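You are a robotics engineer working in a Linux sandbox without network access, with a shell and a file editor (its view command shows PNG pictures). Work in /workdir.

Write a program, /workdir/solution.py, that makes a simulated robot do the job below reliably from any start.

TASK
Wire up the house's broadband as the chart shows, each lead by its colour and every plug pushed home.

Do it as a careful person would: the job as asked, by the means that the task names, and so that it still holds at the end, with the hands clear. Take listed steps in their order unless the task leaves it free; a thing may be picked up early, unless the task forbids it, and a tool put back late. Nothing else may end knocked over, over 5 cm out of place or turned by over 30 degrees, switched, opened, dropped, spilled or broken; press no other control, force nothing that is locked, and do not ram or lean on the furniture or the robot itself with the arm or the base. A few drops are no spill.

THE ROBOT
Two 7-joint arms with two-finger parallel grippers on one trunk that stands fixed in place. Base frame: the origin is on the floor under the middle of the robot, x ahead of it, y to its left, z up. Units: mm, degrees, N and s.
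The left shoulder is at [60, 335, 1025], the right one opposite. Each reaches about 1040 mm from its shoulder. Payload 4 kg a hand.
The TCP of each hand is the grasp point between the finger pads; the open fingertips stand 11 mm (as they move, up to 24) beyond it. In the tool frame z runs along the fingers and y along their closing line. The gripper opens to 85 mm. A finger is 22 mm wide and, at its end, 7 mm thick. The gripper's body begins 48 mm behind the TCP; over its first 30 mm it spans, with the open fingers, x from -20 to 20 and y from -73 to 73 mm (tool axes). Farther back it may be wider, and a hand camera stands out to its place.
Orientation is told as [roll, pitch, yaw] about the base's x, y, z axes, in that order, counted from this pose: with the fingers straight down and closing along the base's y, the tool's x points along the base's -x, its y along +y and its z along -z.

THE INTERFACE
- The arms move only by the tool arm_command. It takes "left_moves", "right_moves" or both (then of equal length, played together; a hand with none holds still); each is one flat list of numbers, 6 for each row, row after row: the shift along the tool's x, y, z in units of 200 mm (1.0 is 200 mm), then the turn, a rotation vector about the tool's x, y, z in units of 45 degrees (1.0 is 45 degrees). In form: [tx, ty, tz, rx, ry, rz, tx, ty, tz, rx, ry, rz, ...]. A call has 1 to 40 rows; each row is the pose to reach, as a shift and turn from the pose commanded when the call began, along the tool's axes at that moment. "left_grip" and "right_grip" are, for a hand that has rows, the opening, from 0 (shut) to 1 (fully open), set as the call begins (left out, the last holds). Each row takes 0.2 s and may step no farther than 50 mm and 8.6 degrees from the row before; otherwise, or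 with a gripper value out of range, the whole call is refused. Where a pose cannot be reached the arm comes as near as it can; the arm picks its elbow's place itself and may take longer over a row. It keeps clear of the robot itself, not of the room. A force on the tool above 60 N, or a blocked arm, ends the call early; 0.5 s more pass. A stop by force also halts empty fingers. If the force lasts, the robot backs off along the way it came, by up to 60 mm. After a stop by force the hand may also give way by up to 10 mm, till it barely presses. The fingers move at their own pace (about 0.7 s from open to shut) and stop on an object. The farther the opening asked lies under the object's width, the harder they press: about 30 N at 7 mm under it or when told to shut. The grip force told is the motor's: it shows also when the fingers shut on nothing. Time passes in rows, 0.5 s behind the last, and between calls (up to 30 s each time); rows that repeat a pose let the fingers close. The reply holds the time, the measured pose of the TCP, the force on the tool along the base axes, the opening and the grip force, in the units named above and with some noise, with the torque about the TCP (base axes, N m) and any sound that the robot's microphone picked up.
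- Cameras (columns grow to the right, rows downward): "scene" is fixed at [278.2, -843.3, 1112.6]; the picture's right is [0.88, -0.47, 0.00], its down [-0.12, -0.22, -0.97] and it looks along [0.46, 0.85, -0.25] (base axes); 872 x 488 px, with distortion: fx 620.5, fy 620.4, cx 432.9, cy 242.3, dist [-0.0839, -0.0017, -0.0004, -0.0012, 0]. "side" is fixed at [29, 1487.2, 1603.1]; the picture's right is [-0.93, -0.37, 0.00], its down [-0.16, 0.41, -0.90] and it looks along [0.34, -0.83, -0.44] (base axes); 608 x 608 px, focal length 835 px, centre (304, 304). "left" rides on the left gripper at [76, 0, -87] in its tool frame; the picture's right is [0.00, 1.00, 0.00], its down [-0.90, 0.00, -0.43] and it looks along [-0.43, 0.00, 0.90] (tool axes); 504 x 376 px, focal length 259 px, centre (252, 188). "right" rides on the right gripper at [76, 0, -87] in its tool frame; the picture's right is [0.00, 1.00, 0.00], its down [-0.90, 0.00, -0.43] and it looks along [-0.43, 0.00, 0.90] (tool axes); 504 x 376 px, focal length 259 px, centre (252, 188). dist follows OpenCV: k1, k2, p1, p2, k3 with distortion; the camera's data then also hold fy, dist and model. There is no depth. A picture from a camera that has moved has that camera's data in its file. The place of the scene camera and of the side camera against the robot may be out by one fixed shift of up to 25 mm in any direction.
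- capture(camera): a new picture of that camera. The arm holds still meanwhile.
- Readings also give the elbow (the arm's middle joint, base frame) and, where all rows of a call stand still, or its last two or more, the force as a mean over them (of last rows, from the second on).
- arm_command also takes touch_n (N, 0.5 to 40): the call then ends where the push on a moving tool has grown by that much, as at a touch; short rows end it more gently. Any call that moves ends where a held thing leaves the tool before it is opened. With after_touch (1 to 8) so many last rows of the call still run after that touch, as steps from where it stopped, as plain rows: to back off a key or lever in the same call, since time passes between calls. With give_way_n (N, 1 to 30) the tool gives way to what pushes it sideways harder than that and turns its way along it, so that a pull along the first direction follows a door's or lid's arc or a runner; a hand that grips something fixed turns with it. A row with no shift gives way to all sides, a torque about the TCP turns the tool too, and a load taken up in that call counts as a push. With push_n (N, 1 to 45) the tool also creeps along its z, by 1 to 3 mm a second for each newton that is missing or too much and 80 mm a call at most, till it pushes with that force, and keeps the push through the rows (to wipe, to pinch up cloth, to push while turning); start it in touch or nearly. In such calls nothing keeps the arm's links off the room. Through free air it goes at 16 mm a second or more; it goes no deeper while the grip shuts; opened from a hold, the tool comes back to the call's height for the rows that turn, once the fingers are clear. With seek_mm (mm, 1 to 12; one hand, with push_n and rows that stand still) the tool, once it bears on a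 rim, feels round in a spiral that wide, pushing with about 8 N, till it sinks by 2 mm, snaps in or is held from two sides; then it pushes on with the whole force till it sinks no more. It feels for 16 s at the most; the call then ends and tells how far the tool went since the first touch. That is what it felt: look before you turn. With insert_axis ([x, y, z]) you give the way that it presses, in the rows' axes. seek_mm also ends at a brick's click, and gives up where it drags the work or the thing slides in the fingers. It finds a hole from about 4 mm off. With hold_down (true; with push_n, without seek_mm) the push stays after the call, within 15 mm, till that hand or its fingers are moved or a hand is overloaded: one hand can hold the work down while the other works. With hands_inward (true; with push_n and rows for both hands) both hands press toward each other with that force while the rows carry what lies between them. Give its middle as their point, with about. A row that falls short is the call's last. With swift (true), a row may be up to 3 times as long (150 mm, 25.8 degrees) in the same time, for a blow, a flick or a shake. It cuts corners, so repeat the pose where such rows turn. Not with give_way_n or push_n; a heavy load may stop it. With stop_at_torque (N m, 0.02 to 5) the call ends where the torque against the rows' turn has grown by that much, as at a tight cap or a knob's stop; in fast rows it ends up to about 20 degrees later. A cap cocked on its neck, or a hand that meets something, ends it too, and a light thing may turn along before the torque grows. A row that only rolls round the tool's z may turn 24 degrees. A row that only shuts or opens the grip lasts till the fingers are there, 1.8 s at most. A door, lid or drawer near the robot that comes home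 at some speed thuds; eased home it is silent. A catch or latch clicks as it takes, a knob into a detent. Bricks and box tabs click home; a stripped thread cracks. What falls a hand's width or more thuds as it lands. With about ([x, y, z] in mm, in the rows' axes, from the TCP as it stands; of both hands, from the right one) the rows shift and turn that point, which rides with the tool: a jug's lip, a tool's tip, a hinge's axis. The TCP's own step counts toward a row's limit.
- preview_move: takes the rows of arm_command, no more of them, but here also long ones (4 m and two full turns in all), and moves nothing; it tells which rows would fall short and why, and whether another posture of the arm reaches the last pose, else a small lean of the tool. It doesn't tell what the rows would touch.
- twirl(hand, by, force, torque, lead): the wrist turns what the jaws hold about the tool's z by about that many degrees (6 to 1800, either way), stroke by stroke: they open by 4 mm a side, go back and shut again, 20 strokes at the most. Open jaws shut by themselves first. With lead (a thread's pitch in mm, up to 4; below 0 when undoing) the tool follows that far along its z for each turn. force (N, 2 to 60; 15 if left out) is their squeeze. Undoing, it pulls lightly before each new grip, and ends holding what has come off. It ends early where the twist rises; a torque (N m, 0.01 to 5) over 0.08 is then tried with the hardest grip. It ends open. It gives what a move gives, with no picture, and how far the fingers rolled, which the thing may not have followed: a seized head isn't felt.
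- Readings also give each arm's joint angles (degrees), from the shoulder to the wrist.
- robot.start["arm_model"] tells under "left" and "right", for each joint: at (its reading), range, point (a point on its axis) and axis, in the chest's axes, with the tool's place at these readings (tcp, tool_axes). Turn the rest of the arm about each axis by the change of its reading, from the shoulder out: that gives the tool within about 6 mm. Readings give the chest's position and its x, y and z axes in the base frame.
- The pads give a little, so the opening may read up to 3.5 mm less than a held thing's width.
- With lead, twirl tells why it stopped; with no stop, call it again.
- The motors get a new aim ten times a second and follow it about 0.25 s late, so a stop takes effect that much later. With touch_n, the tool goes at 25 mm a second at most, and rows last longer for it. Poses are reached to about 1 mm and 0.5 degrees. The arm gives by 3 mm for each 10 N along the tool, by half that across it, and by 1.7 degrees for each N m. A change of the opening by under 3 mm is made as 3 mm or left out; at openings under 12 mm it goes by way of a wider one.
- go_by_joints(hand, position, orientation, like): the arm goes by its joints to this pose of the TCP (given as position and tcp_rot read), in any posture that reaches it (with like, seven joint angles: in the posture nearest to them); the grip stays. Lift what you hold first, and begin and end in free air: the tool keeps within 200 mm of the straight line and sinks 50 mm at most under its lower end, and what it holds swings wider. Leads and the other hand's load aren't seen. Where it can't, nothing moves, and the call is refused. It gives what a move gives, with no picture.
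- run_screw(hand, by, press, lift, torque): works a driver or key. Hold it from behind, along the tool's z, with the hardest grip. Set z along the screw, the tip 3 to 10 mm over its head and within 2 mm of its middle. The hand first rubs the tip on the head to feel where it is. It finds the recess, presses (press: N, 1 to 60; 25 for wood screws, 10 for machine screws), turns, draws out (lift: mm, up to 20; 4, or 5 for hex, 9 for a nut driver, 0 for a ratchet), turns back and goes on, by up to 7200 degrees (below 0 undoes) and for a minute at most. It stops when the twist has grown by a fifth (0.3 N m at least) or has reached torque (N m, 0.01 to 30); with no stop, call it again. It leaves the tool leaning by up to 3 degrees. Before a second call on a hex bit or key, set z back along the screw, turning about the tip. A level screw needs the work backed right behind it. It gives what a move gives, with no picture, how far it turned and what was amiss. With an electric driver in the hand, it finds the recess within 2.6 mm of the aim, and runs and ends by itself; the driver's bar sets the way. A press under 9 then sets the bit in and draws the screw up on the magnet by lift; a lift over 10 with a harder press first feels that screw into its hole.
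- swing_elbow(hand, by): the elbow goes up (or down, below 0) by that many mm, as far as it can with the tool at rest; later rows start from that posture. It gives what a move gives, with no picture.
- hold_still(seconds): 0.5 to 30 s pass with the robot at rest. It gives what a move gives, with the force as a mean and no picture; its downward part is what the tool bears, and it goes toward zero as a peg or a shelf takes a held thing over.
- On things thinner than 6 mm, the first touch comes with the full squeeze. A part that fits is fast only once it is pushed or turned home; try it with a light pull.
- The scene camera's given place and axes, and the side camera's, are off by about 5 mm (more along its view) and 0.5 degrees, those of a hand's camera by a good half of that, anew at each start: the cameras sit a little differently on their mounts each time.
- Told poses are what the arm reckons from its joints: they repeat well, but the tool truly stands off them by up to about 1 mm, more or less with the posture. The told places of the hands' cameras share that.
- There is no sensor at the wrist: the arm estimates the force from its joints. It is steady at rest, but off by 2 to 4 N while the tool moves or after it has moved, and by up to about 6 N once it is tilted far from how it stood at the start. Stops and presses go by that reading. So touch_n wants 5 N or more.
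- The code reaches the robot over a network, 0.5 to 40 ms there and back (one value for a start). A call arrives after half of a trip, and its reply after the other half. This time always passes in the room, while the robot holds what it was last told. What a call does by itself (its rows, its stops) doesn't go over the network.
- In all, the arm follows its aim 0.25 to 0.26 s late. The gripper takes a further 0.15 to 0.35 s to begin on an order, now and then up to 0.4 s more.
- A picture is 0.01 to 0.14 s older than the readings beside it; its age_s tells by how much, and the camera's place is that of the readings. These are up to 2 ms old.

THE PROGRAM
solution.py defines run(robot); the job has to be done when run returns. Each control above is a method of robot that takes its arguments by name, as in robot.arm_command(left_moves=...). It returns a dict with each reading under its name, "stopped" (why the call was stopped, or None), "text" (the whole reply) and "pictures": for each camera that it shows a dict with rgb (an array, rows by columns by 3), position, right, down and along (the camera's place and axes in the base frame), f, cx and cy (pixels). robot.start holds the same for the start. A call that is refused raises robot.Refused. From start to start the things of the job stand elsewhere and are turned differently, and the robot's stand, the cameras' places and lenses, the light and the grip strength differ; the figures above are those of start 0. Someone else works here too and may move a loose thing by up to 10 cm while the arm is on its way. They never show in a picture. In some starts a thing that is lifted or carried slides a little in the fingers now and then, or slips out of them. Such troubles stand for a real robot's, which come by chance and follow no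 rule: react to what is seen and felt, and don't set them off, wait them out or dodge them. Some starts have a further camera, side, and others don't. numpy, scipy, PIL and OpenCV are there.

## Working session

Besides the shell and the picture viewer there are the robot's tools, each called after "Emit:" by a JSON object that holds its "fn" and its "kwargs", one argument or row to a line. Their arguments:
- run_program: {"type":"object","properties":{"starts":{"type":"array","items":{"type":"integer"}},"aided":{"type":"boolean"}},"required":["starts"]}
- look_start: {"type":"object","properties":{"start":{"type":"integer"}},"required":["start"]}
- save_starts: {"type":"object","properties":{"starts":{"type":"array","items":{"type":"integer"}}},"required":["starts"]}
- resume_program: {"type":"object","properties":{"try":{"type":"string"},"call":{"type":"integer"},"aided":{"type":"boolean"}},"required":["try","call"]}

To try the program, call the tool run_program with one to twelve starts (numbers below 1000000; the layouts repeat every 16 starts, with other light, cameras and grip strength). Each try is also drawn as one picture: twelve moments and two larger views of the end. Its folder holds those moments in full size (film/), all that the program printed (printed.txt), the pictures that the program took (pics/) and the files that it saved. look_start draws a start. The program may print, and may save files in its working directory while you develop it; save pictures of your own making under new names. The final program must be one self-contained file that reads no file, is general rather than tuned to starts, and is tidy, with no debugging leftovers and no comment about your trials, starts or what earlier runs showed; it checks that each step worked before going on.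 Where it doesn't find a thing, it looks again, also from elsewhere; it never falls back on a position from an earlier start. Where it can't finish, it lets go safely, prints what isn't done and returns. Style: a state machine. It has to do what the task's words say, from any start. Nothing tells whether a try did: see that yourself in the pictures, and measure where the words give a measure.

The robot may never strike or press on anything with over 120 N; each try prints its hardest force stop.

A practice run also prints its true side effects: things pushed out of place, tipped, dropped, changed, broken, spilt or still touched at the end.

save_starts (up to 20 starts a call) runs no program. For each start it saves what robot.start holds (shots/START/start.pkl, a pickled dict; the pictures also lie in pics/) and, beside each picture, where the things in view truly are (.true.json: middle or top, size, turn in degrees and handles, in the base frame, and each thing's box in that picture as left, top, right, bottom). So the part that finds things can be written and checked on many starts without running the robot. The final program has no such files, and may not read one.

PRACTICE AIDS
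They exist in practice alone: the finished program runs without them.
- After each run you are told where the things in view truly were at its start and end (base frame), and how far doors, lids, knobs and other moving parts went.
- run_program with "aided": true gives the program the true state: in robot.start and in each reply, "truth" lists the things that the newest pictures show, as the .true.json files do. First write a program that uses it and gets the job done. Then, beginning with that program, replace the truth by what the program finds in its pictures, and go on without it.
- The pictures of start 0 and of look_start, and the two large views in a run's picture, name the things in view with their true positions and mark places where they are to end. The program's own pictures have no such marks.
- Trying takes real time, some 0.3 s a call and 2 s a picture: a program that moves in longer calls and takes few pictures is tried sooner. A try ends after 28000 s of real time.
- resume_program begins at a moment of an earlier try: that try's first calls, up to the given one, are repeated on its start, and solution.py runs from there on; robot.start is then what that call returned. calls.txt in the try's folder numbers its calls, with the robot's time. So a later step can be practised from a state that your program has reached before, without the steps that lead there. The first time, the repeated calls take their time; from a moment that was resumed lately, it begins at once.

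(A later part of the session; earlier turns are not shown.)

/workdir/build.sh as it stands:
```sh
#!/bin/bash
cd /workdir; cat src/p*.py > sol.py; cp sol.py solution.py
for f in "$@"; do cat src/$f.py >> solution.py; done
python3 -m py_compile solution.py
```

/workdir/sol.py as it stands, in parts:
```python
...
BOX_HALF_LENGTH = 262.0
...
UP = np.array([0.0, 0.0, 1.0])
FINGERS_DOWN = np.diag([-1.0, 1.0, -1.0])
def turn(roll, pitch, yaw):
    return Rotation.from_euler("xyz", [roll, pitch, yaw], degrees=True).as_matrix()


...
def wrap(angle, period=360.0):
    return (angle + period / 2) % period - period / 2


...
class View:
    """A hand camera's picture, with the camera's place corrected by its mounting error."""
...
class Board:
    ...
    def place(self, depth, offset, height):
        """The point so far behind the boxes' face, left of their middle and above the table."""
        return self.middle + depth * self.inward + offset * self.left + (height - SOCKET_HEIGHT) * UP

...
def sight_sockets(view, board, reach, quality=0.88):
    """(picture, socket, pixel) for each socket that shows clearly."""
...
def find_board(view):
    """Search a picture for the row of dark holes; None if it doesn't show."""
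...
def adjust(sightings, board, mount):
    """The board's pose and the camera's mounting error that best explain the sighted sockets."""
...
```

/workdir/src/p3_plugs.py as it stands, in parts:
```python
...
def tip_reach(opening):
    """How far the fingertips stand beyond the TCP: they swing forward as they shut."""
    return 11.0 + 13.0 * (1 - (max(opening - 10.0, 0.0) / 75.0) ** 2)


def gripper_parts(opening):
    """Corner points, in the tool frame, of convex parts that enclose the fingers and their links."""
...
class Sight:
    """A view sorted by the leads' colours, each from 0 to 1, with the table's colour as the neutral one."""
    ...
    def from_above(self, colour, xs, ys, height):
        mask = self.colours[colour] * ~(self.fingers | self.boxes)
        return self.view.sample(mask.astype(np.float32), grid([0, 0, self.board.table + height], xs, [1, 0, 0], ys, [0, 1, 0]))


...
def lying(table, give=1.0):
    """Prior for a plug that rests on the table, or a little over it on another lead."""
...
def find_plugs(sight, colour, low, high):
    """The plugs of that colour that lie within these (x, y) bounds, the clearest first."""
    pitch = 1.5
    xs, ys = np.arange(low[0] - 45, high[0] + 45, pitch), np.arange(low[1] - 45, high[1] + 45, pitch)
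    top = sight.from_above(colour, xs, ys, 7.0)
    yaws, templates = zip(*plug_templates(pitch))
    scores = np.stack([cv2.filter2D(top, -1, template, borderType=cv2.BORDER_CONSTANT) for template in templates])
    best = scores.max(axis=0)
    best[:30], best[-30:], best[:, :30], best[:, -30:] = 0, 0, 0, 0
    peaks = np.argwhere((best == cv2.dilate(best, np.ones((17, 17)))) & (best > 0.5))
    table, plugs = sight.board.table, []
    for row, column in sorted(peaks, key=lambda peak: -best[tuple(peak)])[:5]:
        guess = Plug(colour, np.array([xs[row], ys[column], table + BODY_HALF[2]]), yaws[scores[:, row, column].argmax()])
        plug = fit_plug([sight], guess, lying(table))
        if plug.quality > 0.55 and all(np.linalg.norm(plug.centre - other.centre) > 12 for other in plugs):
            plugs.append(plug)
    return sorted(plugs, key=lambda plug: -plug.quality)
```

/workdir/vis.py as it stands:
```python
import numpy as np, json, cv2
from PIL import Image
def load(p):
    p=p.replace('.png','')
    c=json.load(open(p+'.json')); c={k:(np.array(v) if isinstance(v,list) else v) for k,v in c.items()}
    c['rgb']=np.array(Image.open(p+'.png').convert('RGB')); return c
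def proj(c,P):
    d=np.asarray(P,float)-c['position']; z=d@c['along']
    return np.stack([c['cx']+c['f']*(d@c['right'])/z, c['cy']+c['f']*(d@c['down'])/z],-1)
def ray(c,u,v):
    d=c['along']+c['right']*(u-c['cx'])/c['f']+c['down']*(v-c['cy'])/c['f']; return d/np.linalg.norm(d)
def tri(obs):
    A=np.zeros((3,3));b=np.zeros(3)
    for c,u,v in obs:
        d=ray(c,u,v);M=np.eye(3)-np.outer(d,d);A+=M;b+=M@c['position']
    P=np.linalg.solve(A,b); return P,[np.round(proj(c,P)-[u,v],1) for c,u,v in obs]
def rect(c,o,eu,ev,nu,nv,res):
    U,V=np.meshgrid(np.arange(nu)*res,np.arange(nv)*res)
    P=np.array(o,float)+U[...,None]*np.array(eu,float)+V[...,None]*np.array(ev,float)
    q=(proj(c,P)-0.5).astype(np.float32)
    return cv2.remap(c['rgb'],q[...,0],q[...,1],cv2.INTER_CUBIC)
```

View /workdir/view/a.png

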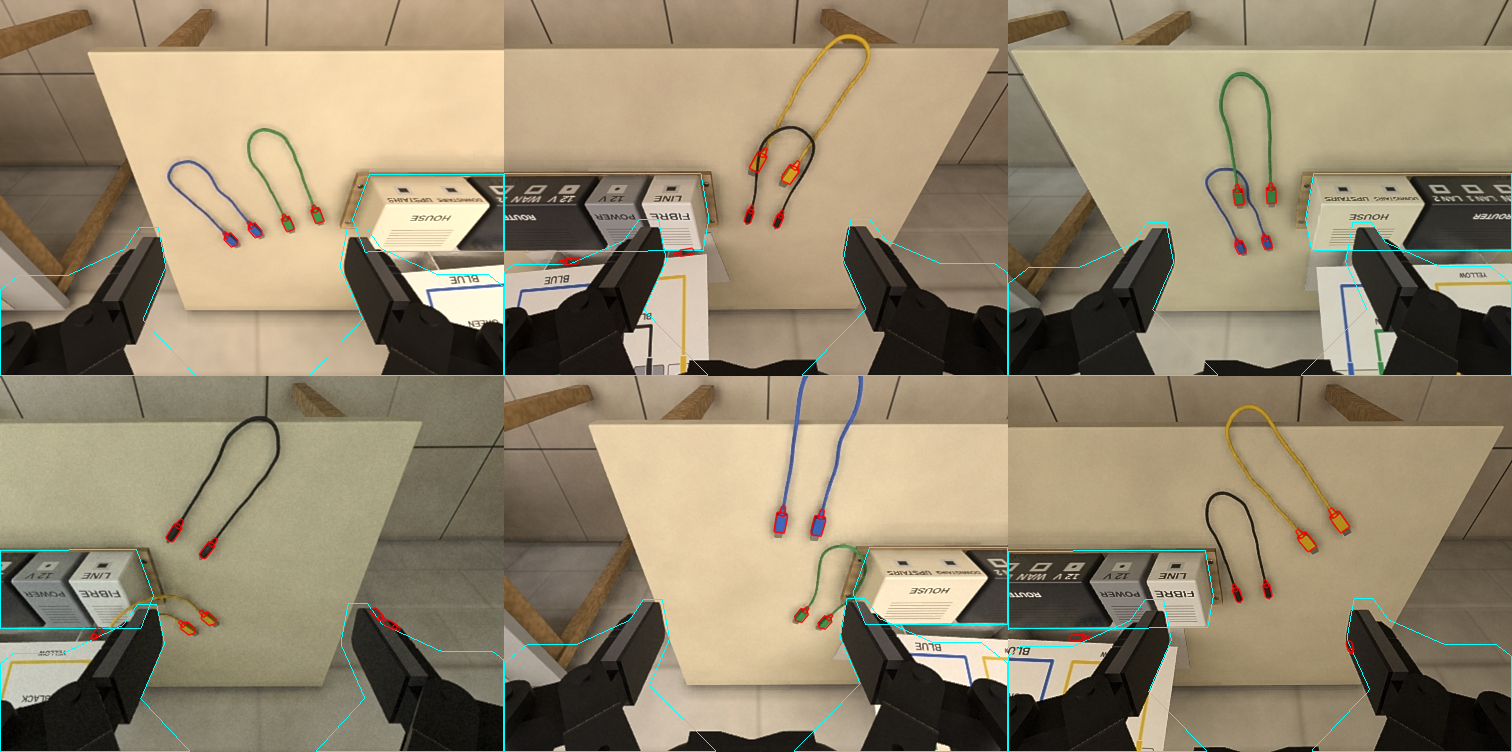

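```bash
cd /workdir
python3 - <<'EOF'
import re
s=open('src/p3_plugs.py').read()
s=s.replace('''        mask = self.colours[colour] * ~(self.fingers | self.boxes)
''','''        hidden = cv2.dilate((self.fingers | self.boxes).astype(np.uint8), np.ones((7, 7), np.uint8))
        mask = self.colours[colour] * (1 - hidden)
''')
s=s.replace('''        plug = fit_plug([sight], guess, lying(table))
''','''        depth, offset, _ = sight.board.local(guess.centre)
        if depth > 0 and abs(offset) < BOX_HALF_LENGTH:
            continue
        plug = fit_plug([sight], guess, lying(table))
''')
open('src/p3_plugs.py','w').write(s)
EOF
cat > src/p4_hand.py <<'EOF'


FULL_OPENING = 85.0
CAMERA_IN_TOOL = np.array([76.0, 0.0, -87.0])
# Elbow out and wrist flipped: the hand can then yaw both ways without meeting a joint's end.
WORKING_POSTURE = [-68, 46, -97, 110, -116, -63, -47]


class Setback(Exception):
    """A step didn't work; the message says what was seen or felt."""


@dataclass
class Pose:
    """A TCP pose: fingers down, then pitched (below 0: tips ahead), leant sideways and yawed."""
    position: np.ndarray
    yaw: float
    pitch: float
    lean: float = 0.0

    @property
    def angles(self):
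        return np.array([self.yaw, self.lean, self.pitch])

    @property
    def rotation(self):
        return Rotation.from_euler("ZXY", self.angles, degrees=True).as_matrix() @ FINGERS_DOWN

    def points(self, local):
        return self.position + np.asarray(local) @ self.rotation.T

    def shifted(self, shift):
        return Pose(self.position + shift, self.yaw, self.pitch, self.lean)

    def toward(self, other, share):
        yaw, lean, pitch = self.angles + share * (other.angles - self.angles)
        return Pose(self.position + share * (other.position - self.position), yaw, pitch, lean)


def placing(local, target, yaw, pitch, lean=0.0):
    """The pose that brings a point of the tool frame to the target."""
    pose = Pose(np.zeros(3), yaw, pitch, lean)
    return pose.shifted(target - pose.points(local))


def looking(target, distance, yaw, pitch, lean=0.0):
    """The pose whose camera has the target at that distance, well clear of the fingers."""
    return placing(CAMERA_IN_TOOL + distance * np.array([-0.3, 0.0, 0.954]), target, yaw, pitch, lean)


class Hand:
    """One arm with its gripper and camera, and the board as this arm reckons its place."""

    def __init__(self, robot, name):
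        self.robot, self.name = robot, name
        self.side = 1 if name == "left" else -1
        self.reply = robot.start
        self.mount = np.zeros(6)
        self.board = None
        self.sightings = []
        model = robot.start["arm_model"][name]
        shoulder, elbow, wrist = np.array(model["point"])[[1, 3, 5]]
        self.shoulder = shoulder + robot.start["chest position"]
        self.arm_length = np.linalg.norm(elbow - shoulder) + np.linalg.norm(wrist - elbow)
        self.hand_length = np.linalg.norm(model["tcp"] - wrist)

    def reading(self, what):
        return np.array(self.reply[f"{self.name}_{what}"], float)

    @property
    def opening(self):
        return float(self.reading("grip_width"))

    @property
    def pose(self):
        yaw, lean, pitch = Rotation.from_matrix(turn(*self.reading("tcp_rot"))).as_euler("ZXY", degrees=True)
        return Pose(self.reading("position"), self.within_turn(yaw), pitch, lean)

    def within_turn(self, yaw):
        """The same yaw, counted the way round that this wrist can go."""
        middle = -20.0 * self.side
        return middle + wrap(yaw - middle)

    def reaches(self, pose):
        wrist = pose.points([0, 0, -self.hand_length])
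        return np.linalg.norm(wrist - self.shoulder) < self.arm_length - 14

    def command(self, rows, opening=None, **options):
        """Play rows of (shift, rotation vector) in the tool's axes."""
        options[f"{self.name}_moves"] = (np.asarray(rows) / [200, 200, 200, 45, 45, 45]).ravel().tolist()
        if opening is not None:
            options[f"{self.name}_grip"] = float(opening / FULL_OPENING)
        self.reply = self.robot.arm_command(**options)

    def move(self, *poses, stride=40.0, swing=7.5, within=6.0, **options):
        """Go through the poses, stride mm and swing degrees a row at the most."""
        path = [self.pose]
        for pose in poses:
            start = path[-1]
            count = int(np.ceil(max(np.linalg.norm(pose.position - start.position) / stride,
                                    np.linalg.norm(pose.angles - start.angles) / swing, 1)))
            path += [start.toward(pose, row / count) for row in range(1, count + 1)]
        path = path[1:]
        while path:
            here = self.pose
            count = min(40, sum(1 for _ in itertools.takewhile(lambda pose: abs(pose.yaw - here.yaw) < 140, path)))
            rows, path = path[:count], path[count:]
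            self.command([np.r_[(pose.position - here.position) @ here.rotation,
                                Rotation.from_matrix(here.rotation.T @ pose.rotation).as_rotvec(degrees=True)]
                          for pose in rows], **options)
            miss = np.linalg.norm(self.pose.position - rows[-1].position)
            if miss > within or np.abs(self.pose.angles - rows[-1].angles).max() > 3:
                raise Setback(f"the {self.name} hand ended {miss:.0f} mm off its aim ({self.reply['stopped']})")

    def settle(self, pose):
        """Take out what a longer move has left over."""
        for _ in range(2):
            here = self.pose
            if np.linalg.norm(here.position - pose.position) > 0.35 or np.abs(here.angles - pose.angles).max() > 0.5:
                self.move(pose, stride=10)

    def nudge(self, shift, rows=1, **options):
        """Shift the commanded pose, whatever load the hand bears."""
        local = np.asarray(shift) @ self.pose.rotation
        self.command([np.r_[local * row / rows, 0, 0, 0] for row in range(1, rows + 1)], **options)

    def grip(self, opening):
        self.command(np.zeros((2, 6)), opening)

    def take_posture(self):
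        for x, y, z in ((520, 400, 1020), (560, 420, 1100), (480, 460, 1080), (600, 360, 1160), (440, 400, 1140)) * 2:
            position = np.array([x, y * self.side, z], float)
            try:
                self.reply = self.robot.go_by_joints(hand=self.name, position=position.tolist(),
                                                     orientation=[0, -15, 0], like=WORKING_POSTURE)
            except self.robot.Refused:
                self.move(Pose(position, self.pose.yaw, self.pose.pitch), within=200)
                continue
            if np.abs(self.reading("joint angles") - WORKING_POSTURE).max() < 50:
                return
        raise Setback(f"the {self.name} arm found no way into its working posture")

    def view(self):
        return View(self.robot.capture(camera=self.name)["pictures"][self.name], self.mount)

    def sight(self):
        pose = self.pose
        return Sight(self.view(), self.board, [pose.points(part) for part in gripper_parts(self.opening)])

    def learn_board(self, view, reach):
        """Refine the board's pose and the camera's mount by this view; tells how many sockets showed."""
        seen = sight_sockets(view, self.board, reach)
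        if seen:
            self.sightings += seen
            self.board, self.mount = adjust(self.sightings, self.board, self.mount)
        return len(seen)
EOF
cat > src/p5_job.py <<'EOF'
EOF
cat > src/dev.py <<'EOF'


# ---------------- development logging ----------------
import pickle, time as _time, traceback
np.set_printoptions(suppress=True, precision=1, linewidth=200)
_LOG = open("log.txt", "w"); _S = []; _T = {}
def log(*a):
    print(*a, file=_LOG, flush=True)
_cmd = Hand.command
def _command(self, rows, opening=None, **options):
    _cmd(self, rows, opening, **options)
    _T["n"] = _T.get("n", 0) + 1
    r = self.reply; p = self.pose
    heard = [l for l in r["text"].split("\n") if l.startswith(("heard", "the "))]
    log(f"   [{r['time_s']}] {self.name[0]} n{len(rows)} {p.position} y{p.yaw:.1f} p{p.pitch:.1f} l{p.lean:.1f} F{self.reading('force')} w{self.opening}",
        options or "", (r["stopped"] or "")[:90], heard or "")
Hand.command = _command
_view = Hand.view
def _v(self):
    r = self.robot.capture(camera=self.name); v = View(r["pictures"][self.name], self.mount)
    _T["truth"] = r.get("truth")
    _S.append(dict(pic={k: x for k, x in v.picture.items()}, mount=self.mount.copy(), hand=self.name, pose=(self.pose.position, *self.pose.angles), w=self.opening,
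                   board=self.board and (self.board.middle, self.board.yaw), truth=r.get("truth"), state=_T.get("state"), fits=[]))
    v.dev = len(_S) - 1
    log(f"   pic#{v.dev} ({r.get('taken')})")
    return v
Hand.view = _v
_fit = fit_plug
def fit_plug(sights, plug, prior, *a, **k):
    q = _fit(sights, plug, prior, *a, **k)
    for s in sights: _S[s.view.dev]["fits"].append((q.colour, q.centre, q.yaw, q.pitch, q.roll, q.quality))
    T = [t for t in (_T.get("truth") or []) if t["name"] == q.colour + " plug"]
    t = min(T, key=lambda t: np.linalg.norm(t["centre"] - q.centre)) if T else None
    log(f"      fit{[s.view.dev for s in sights]} {q.colour} {q.centre} y{q.yaw:.1f} p{q.pitch:.1f} r{q.roll:.1f} q{q.quality:.2f}",
        t and f"| true {t['centre']} y{wrap(t['yaw'] + 90):.0f} t{t['tilt']} h{t['foot_top_z'][1] - t['foot_top_z'][0]:.0f}")
    return q
def dump():
    for s in _S:
        if "rgb" in s["pic"] and not isinstance(s["pic"]["rgb"], bytes):
            s["pic"] = dict(s["pic"], rgb=cv2.imencode(".png", s["pic"]["rgb"])[1].tobytes())
    pickle.dump(_S, open("sights.pkl", "wb"))
if "Job" in globals():
    def _wrap(name):
        f = getattr(Job, name)
        def g(self):
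            _T["state"] = name; log(f"STATE {name}", self.errand if name in ("inspect",) else "")
            try:
                return f(self)
            except Setback as e:
                log("SETBACK", e); raise
        g.__name__ = name
        setattr(Job, name, g)
    for _n in Job.STATES: _wrap(_n)
    _run = run
    def run(robot):
        t = _time.time()
        try: _run(robot)
        except Exception: log(traceback.format_exc()); raise
        finally: dump(); log("real", _time.time() - t)
EOF
cat > src/exp1.py <<'EOF'
def run(robot):
    for name in ("right","left"):
        h=Hand(robot,name); h.take_posture(); s=h.side
        h.move(Pose(np.array([560,60*s,950.]),0,-25)); v=h.view(); h.board=find_board(v); h.learn_board(v,5)
        for off,d,yaw,pitch,lean in ((120,190,-35,-20,0),(40,170,0,-45,0),(20,190,35,-20,0),(100,200,0,-5,20*s),(140,190,0,-25,-20*s)):
            h.move(looking(h.board.place(0,off*s,48),d,yaw*s,pitch,lean)); n=h.learn_board(h.view(),7)
            log(n,h.board.middle,round(h.board.yaw,2),h.mount[:3],(h.mount[3:]*10))
        if name=="right":
            h.move(Pose(np.array([600,-20,960.]),0,-55)); h.view()
        h.move(Pose(np.array([520,400*s,1020.]),0,-15)); S=h.sight()
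        col="green" if s<0 else "black"
        p=min(find_plugs(S,col,(490,min(0,s*700)),(980,max(0,s*700)))[:2],key=lambda p:-abs(p.centre[1]))
        pitch=-20 if p.centre[0]<800 else -33
        yaw=h.within_turn(p.yaw)
        h.move(looking(p.centre,200,yaw+25*s,pitch),opening=36); S1=h.sight(); p=fit_plug([S1],p,lying(h.board.table))
        def gp(p):
            t=p.points([1,0,0]); t[2]=h.board.table+1+11*np.sin(np.radians(-pitch))
            return placing([0,0,24],t,h.within_turn(p.yaw),pitch)
        h.move(gp(p).shifted(45*UP)); S2=h.sight(); p=fit_plug([S1,S2],p,lying(h.board.table,3))
        h.move(gp(p).shifted(8*UP),stride=20); h.settle(gp(p)); h.sight()
        h.grip(0); S3=h.sight(); p=fit_plug([S3],p,lying(h.board.table))
        h.move(gp(p).shifted(40*UP),stride=15); p.centre=p.centre+40*UP; S3=h.sight(); fit_plug([S3],p,lambda q:[q.roll/3])
        h.move(gp(p).shifted(0*UP),stride=15); h.grip(36)
        h.nudge(-6*UP,rows=6,touch_n=6); log("table",h.pose.points([[11,0,tip_reach(h.opening)],[-11,0,tip_reach(h.opening)]]))
        h.move(h.pose.shifted(100*UP)); h.move(Pose(np.array([520,400*s,1020.]),0,-15),opening=85)
    dump()
EOF
./build.sh dev exp1
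```

```text
(no output)
```

Emit:
{"fn": "run_program", "kwargs": {
  "starts": [7,2,6,12],
  "aided": true
}}

```text
start 7: the program ran to its end; ended at 96 s after 66 calls; force stops 0; side effects: none; picture: runs/007_start7/film.png
truly, at the start (base frame, mm): yellow lead middle [760.0, 317.0, 743.0]; yellow plug middle [857.0, 382.0, 746.0], turned -58.0 degrees; yellow plug middle [888.0, 333.0, 746.0], turned -58.0 degrees; black lead middle [522.0, 306.0, 742.0]; black plug middle [626.0, 370.0, 746.0], turned -73.0 degrees; black plug middle [643.0, 315.0, 746.0], turned -73.0 degrees; blue lead middle [761.0, -404.0, 743.0]; blue plug middle [841.0, -304.0, 746.0], turned -62.0 degrees; blue plug middle [868.0, -356.0, 746.0], turned -62.0 degrees; green lead middle [567.0, -382.0, 743.0]; green plug middle [685.0, -343.0, 746.0], turned -85.0 degrees; green plug middle [690.0, -401.0, 746.0], turned -85.0 degrees
truly, at the end (base frame, mm): yellow lead middle [760.0, 317.0, 743.0]; yellow plug middle [857.0, 382.0, 746.0], turned -58.0 degrees; yellow plug middle [888.0, 333.0, 746.0], turned -58.0 degrees; black lead middle [518.0, 305.0, 742.0]; black plug middle [617.0, 369.0, 746.0], turned -73.0 degrees; black plug middle [643.0, 315.0, 747.0], turned -73.0 degrees; blue lead middle [761.0, -405.0, 743.0]; blue plug middle [841.0, -304.0, 746.0], turned -62.0 degrees; blue plug middle [868.0, -356.0, 746.0], turned -62.0 degrees; green lead middle [567.0, -382.0, 743.0]; green plug middle [685.0, -343.0, 746.0], turned -85.0 degrees; green plug middle [690.0, -402.0, 746.0], turned -84.0 degrees

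start 2: the program crashed; ended at 77 s after 44 calls; force stops 0; side effects: none; picture: runs/007_start2/film.png
truly, at the start (base frame, mm): yellow lead middle [606.0, 356.0, 743.0]; yellow plug middle [715.0, 417.0, 746.0], turned -74.0 degrees; yellow plug middle [731.0, 361.0, 746.0], turned -74.0 degrees; black lead middle [661.0, 206.0, 743.0]; black plug middle [747.0, 294.0, 746.0], turned -58.0 degrees; black plug middle [778.0, 245.0, 746.0], turned -58.0 degrees; blue lead middle [742.0, -617.0, 743.0]; blue plug middle [826.0, -525.0, 746.0], turned -56.0 degrees; blue plug middle [858.0, -574.0, 746.0], turned -56.0 degrees; green lead middle [593.0, -478.0, 743.0]; green plug middle [712.0, -443.0, 746.0], turned -87.0 degrees; green plug middle [714.0, -501.0, 746.0], turned -88.0 degrees
truly, at the end (base frame, mm): yellow lead middle [606.0, 356.0, 743.0]; yellow plug middle [715.0, 417.0, 746.0], turned -74.0 degrees; yellow plug middle [731.0, 361.0, 746.0], turned -74.0 degrees; black lead middle [661.0, 206.0, 743.0]; black plug middle [747.0, 294.0, 746.0], turned -58.0 degrees; black plug middle [778.0, 245.0, 746.0], turned -58.0 degrees; blue lead middle [742.0, -617.0, 743.0]; blue plug middle [826.0, -525.0, 746.0], turned -56.0 degrees; blue plug middle [858.0, -574.0, 746.0], turned -56.0 degrees; green lead middle [593.0, -478.0, 743.0]; green plug middle [712.0, -443.0, 746.0], turned -88.0 degrees; green plug middle [714.0, -501.0, 746.0], turned -87.0 degrees; wiring chart middle [986.0, -85.0, 898.0], turned -87.0 degrees
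Traceback (most recent call last):
  File "solution.py", line 622, in run
    h.move(looking(h.board.place(0,off*s,48),d,yaw*s,pitch,lean)); n=h.learn_board(h.view(),7)
    ~~~~~~^^^^^^^^^^^^^^^^^^^^^^^^^^^^^^^^^^^^^^^^^^^^^^^^^^^^^^^
  File "solution.py", line 514, in move
    raise Setback(f"the {self.name} hand ended {miss:.0f} mm off its aim ({self.reply['stopped']})")
<run_path>.Setback: the left hand ended 37 mm off its aim (None)

start 6: the program crashed; ended at 74 s after 44 calls; force stops 0; side effects: none; picture: runs/007_start6/film.png
truly, at the start (base frame, mm): yellow lead middle [795.0, 222.0, 783.0]; yellow plug middle [864.0, 309.0, 746.0], turned -56.0 degrees; yellow plug middle [897.0, 261.0, 746.0], turned -56.0 degrees; black lead middle [570.0, 372.0, 743.0]; black plug middle [684.0, 325.0, 746.0], turned -126.0 degrees; black plug middle [649.0, 278.0, 746.0], turned -126.0 degrees; blue lead middle [754.0, -445.0, 743.0]; blue plug middle [863.0, -384.0, 746.0], turned -74.0 degrees; blue plug middle [878.0, -440.0, 746.0], turned -74.0 degrees; green lead middle [611.0, -417.0, 744.0]; green plug middle [730.0, -380.0, 746.0], turned -86.0 degrees; green plug middle [733.0, -437.0, 747.0], turned -87.0 degrees
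truly, at the end (base frame, mm): yellow lead middle [795.0, 222.0, 783.0]; yellow plug middle [897.0, 261.0, 746.0], turned -56.0 degrees; black lead middle [570.0, 372.0, 743.0]; black plug middle [684.0, 325.0, 746.0], turned -126.0 degrees; black plug middle [649.0, 278.0, 746.0], turned -126.0 degrees; blue lead middle [747.0, -446.0, 743.0]; blue plug middle [854.0, -373.0, 746.0], turned -69.0 degrees; blue plug middle [866.0, -437.0, 746.0], turned -70.0 degrees; green lead middle [610.0, -417.0, 744.0]; green plug middle [730.0, -380.0, 746.0], turned -86.0 degrees; green plug middle [731.0, -440.0, 747.0], turned -87.0 degrees; wiring chart middle [967.0, -76.0, 898.0], turned -89.0 degrees
Traceback (most recent call last):
  File "solution.py", line 622, in run
    h.move(looking(h.board.place(0,off*s,48),d,yaw*s,pitch,lean)); n=h.learn_board(h.view(),7)
    ~~~~~~^^^^^^^^^^^^^^^^^^^^^^^^^^^^^^^^^^^^^^^^^^^^^^^^^^^^^^^
  File "solution.py", line 514, in move
    raise Setback(f"the {self.name} hand ended {miss:.0f} mm off its aim ({self.reply['stopped']})")
<run_path>.Setback: the left hand ended 7 mm off its aim (None)

start 12: the program crashed; ended at 77 s after 44 calls; force stops 0; side effects: none; picture: runs/007_start12/film.png
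truly, at the start (base frame, mm): yellow lead middle [653.0, 454.0, 743.0]; yellow plug middle [774.0, 480.0, 746.0], turned -91.0 degrees; yellow plug middle [773.0, 422.0, 746.0], turned -91.0 degrees; black lead middle [538.0, 318.0, 743.0]; black plug middle [649.0, 268.0, 746.0], turned -128.0 degrees; black plug middle [614.0, 223.0, 746.0], turned -128.0 degrees; blue lead middle [798.0, -453.0, 743.0]; blue plug middle [879.0, -360.0, 746.0], turned -55.0 degrees; blue plug middle [913.0, -407.0, 746.0], turned -55.0 degrees; green lead middle [586.0, -329.0, 743.0]; green plug middle [705.0, -365.0, 746.0], turned -121.0 degrees; green plug middle [675.0, -415.0, 746.0], turned -121.0 degrees
truly, at the end (base frame, mm): yellow lead middle [653.0, 454.0, 743.0]; yellow plug middle [774.0, 480.0, 746.0], turned -91.0 degrees; yellow plug middle [773.0, 422.0, 746.0], turned -91.0 degrees; black lead middle [538.0, 318.0, 743.0]; black plug middle [649.0, 268.0, 746.0], turned -128.0 degrees; black plug middle [614.0, 223.0, 746.0], turned -128.0 degrees; blue lead middle [798.0, -453.0, 743.0]; blue plug middle [879.0, -360.0, 746.0], turned -55.0 degrees; blue plug middle [913.0, -407.0, 746.0], turned -55.0 degrees; green lead middle [586.0, -328.0, 743.0]; green plug middle [705.0, -365.0, 746.0], turned -121.0 degrees; green plug middle [675.0, -413.0, 746.0], turned -120.0 degrees; wiring chart middle [994.0, -29.0, 898.0], turned -98.0 degrees
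Traceback (most recent call last):
  File "solution.py", line 622, in run
    h.move(looking(h.board.place(0,off*s,48),d,yaw*s,pitch,lean)); n=h.learn_board(h.view(),7)
    ~~~~~~^^^^^^^^^^^^^^^^^^^^^^^^^^^^^^^^^^^^^^^^^^^^^^^^^^^^^^^
  File "solution.py", line 514, in move
    raise Setback(f"the {self.name} hand ended {miss:.0f} mm off its aim ({self.reply['stopped']})")
<run_path>.Setback: the left hand ended 7 mm off its aim (None)
```

```bash
cd /workdir && cat build.sh && ls -la . src runs && cat src/p1_base.py
```

```text
#!/bin/bash
cd /workdir; cat src/p*.py > sol.py; cp sol.py solution.py
for f in "$@"; do cat src/$f.py >> solution.py; done
python3 -m py_compile solution.py
.:
total 140
drwxr-xr-x  9 agent agent  4096 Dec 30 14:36 .
drwxr-xr-x 22 root  root   4096 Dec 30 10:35 ..
drwxr-xr-x  2 agent agent  4096 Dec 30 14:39 __pycache__
-rw-r--r--  1 agent agent  1747 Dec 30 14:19 ba0.py
-rwxr-xr-x  1 agent agent   158 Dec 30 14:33 build.sh
-rw-r--r--  1 agent agent  1218 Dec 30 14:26 kin.py
-rw-r--r--  1 agent agent  1356 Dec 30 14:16 lib0.py
-rw-r--r--  1 agent agent   778 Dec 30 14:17 mont.py
drwxr-xr-x  2 agent agent  4096 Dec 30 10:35 pics
drwxr-xr-x 21 agent agent  4096 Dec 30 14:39 runs
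drwxr-xr-x 18 agent agent  4096 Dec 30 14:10 shots
-rw-r--r--  1 agent agent 25454 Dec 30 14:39 sol.py
-rw-r--r--  1 agent agent 30140 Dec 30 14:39 solution.py
drwxr-xr-x  2 agent agent  4096 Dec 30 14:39 src
drwxr-xr-x  3 agent agent  4096 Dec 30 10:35 start0
-rw-r--r--  1 agent agent   704 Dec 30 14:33 t_board.py
-rw-r--r--  1 agent agent  1536 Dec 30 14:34 t_col.py
-rw-r--r--  1 agent agent   947 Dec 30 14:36 t_plug.py
-rw-r--r--  1 agent agent  1553 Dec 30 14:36 tu.py
drwxr-xr-x  2 agent agent  4096 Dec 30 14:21 view
-rw-r--r--  1 agent agent  1053 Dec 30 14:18 vis.py

runs:
total 84
drwxr-xr-x 21 agent agent 4096 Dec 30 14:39 .
drwxr-xr-x  9 agent agent 4096 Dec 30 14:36 ..
drwxr-xr-x  4 agent agent 4096 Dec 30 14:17 002_start0
drwxr-xr-x  4 agent agent 4096 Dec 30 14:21 003_start0
drwxr-xr-x  4 agent agent 4096 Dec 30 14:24 004_start0
drwxr-xr-x  4 agent agent 4096 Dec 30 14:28 005_start0
drwxr-xr-x  4 agent agent 4096 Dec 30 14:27 005_start5
drwxr-xr-x  4 agent agent 4096 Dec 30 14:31 006_start1
drwxr-xr-x  4 agent agent 4096 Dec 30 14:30 006_start10
drwxr-xr-x  4 agent agent 4096 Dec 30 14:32 006_start12
drwxr-xr-x  4 agent agent 4096 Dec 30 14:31 006_start13
drwxr-xr-x  4 agent agent 4096 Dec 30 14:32 006_start14
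drwxr-xr-x  4 agent agent 4096 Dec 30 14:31 006_start3
drwxr-xr-x  4 agent agent 4096 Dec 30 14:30 006_start5
drwxr-xr-x  4 agent agent 4096 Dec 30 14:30 006_start6
drwxr-xr-x  4 agent agent 4096 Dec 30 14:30 006_start7
drwxr-xr-x  4 agent agent 4096 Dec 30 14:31 006_start9
drwxr-xr-x  4 agent agent 4096 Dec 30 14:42 007_start12
drwxr-xr-x  4 agent agent 4096 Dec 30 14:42 007_start2
drwxr-xr-x  4 agent agent 4096 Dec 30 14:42 007_start6
drwxr-xr-x  4 agent agent 4096 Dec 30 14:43 007_start7

src:
total 48
drwxr-xr-x 2 agent agent  4096 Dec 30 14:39 .
drwxr-xr-x 9 agent agent  4096 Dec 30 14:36 ..
-rw-r--r-- 1 agent agent  2810 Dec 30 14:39 dev.py
-rw-r--r-- 1 agent agent  1876 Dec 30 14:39 exp1.py
-rw-r--r-- 1 agent agent  3031 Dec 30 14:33 p1_base.py
-rw-r--r-- 1 agent agent  5067 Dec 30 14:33 p2_board.py
-rw-r--r-- 1 agent agent 10557 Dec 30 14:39 p3_plugs.py
-rw-r--r-- 1 agent agent  6799 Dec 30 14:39 p4_hand.py
-rw-r--r-- 1 agent agent     0 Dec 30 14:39 p5_job.py
"""Wire up the broadband board as its chart shows.

Each hand calibrates its camera on the row of sockets, then serves the leads on its side: find a
plug, grip it, measure how it sits in the fingers, carry it to its socket and push till it snaps.
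Units are mm, degrees and N, in the robot's base frame unless a name says otherwise.
"""
import itertools
from dataclasses import dataclass, field

import cv2
import numpy as np
from scipy.optimize import least_squares
from scipy.spatial.transform import Rotation

# The board. Offsets run from the middle of the socket row toward the robot's left.
SOCKET_NAMES = ("LINE", "POWER 12 V", "ROUTER 12 V", "WAN", "LAN 1", "LAN 2", "DOWNSTAIRS", "UPSTAIRS")
SOCKET_OFFSETS = np.array([225.0, 144.5, 72.0, 22.0, -28.0, -78.0, -153.0, -225.0])
ROUND_SOCKETS = (1, 2)
SOCKET_HEIGHT = 48.0
BOX_HEIGHT = 82.0
BOX_DEPTH = 105.0
BOX_HALF_LENGTH = 262.0
BOARD_HALF_LENGTH = 280.0
TABLE_GUESS = 740.0

UP = np.array([0.0, 0.0, 1.0])
FINGERS_DOWN = np.diag([-1.0, 1.0, -1.0])


def turn(roll, pitch, yaw):
    return Rotation.from_euler("xyz", [roll, pitch, yaw], degrees=True).as_matrix()


def heading(yaw):
    return np.array([np.cos(np.radians(yaw)), np.sin(np.radians(yaw)), 0.0])


def wrap(angle, period=360.0):
    return (angle + period / 2) % period - period / 2


def step(value, low, high):
    return np.clip((value - low) / (high - low), 0.0, 1.0)


class View:
    """A hand camera's picture, with the camera's place corrected by its mounting error."""

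    def __init__(self, picture, mount=np.zeros(6)):
        self.picture = picture
        told = np.stack([picture["right"], picture["down"], picture["along"]], axis=1)
        self.position = np.asarray(picture["position"]) + told @ mount[:3]
        self.axes = told @ Rotation.from_rotvec(mount[3:], degrees=True).as_matrix()
        self.focal = picture["f"]
        self.centre = np.array([picture["cx"], picture["cy"]]) - 0.5
        self.rgb = picture["rgb"]

    def project(self, points):
        local = (np.asarray(points) - self.position) @ self.axes
        return self.centre + self.focal * local[..., :2] / np.maximum(local[..., 2:], 1.0)

    def at_height(self, pixels, z):
        flat = (np.asarray(pixels, float) - self.centre) / self.focal
        rays = flat @ self.axes[:, :2].T + self.axes[:, 2]
        return self.position + rays * (z - self.position[2]) / np.minimum(rays[..., 2:], -1e-3)

    def sample(self, image, points, border=0.0):
        """The image's values where a 2-d grid of points shows."""
        pixels = self.project(points).astype(np.float32)
        return cv2.remap(image, pixels[..., 0], pixels[..., 1], cv2.INTER_LINEAR,
                         borderMode=cv2.BORDER_CONSTANT, borderValue=border)

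    def grey(self):
        return self.rgb.astype(np.float32).mean(axis=2)


def grid(origin, rows, row_axis, columns, column_axis):
    return (np.asarray(origin, float) + np.multiply.outer(rows, row_axis)[:, None]
            + np.multiply.outer(columns, column_axis)[None])
```

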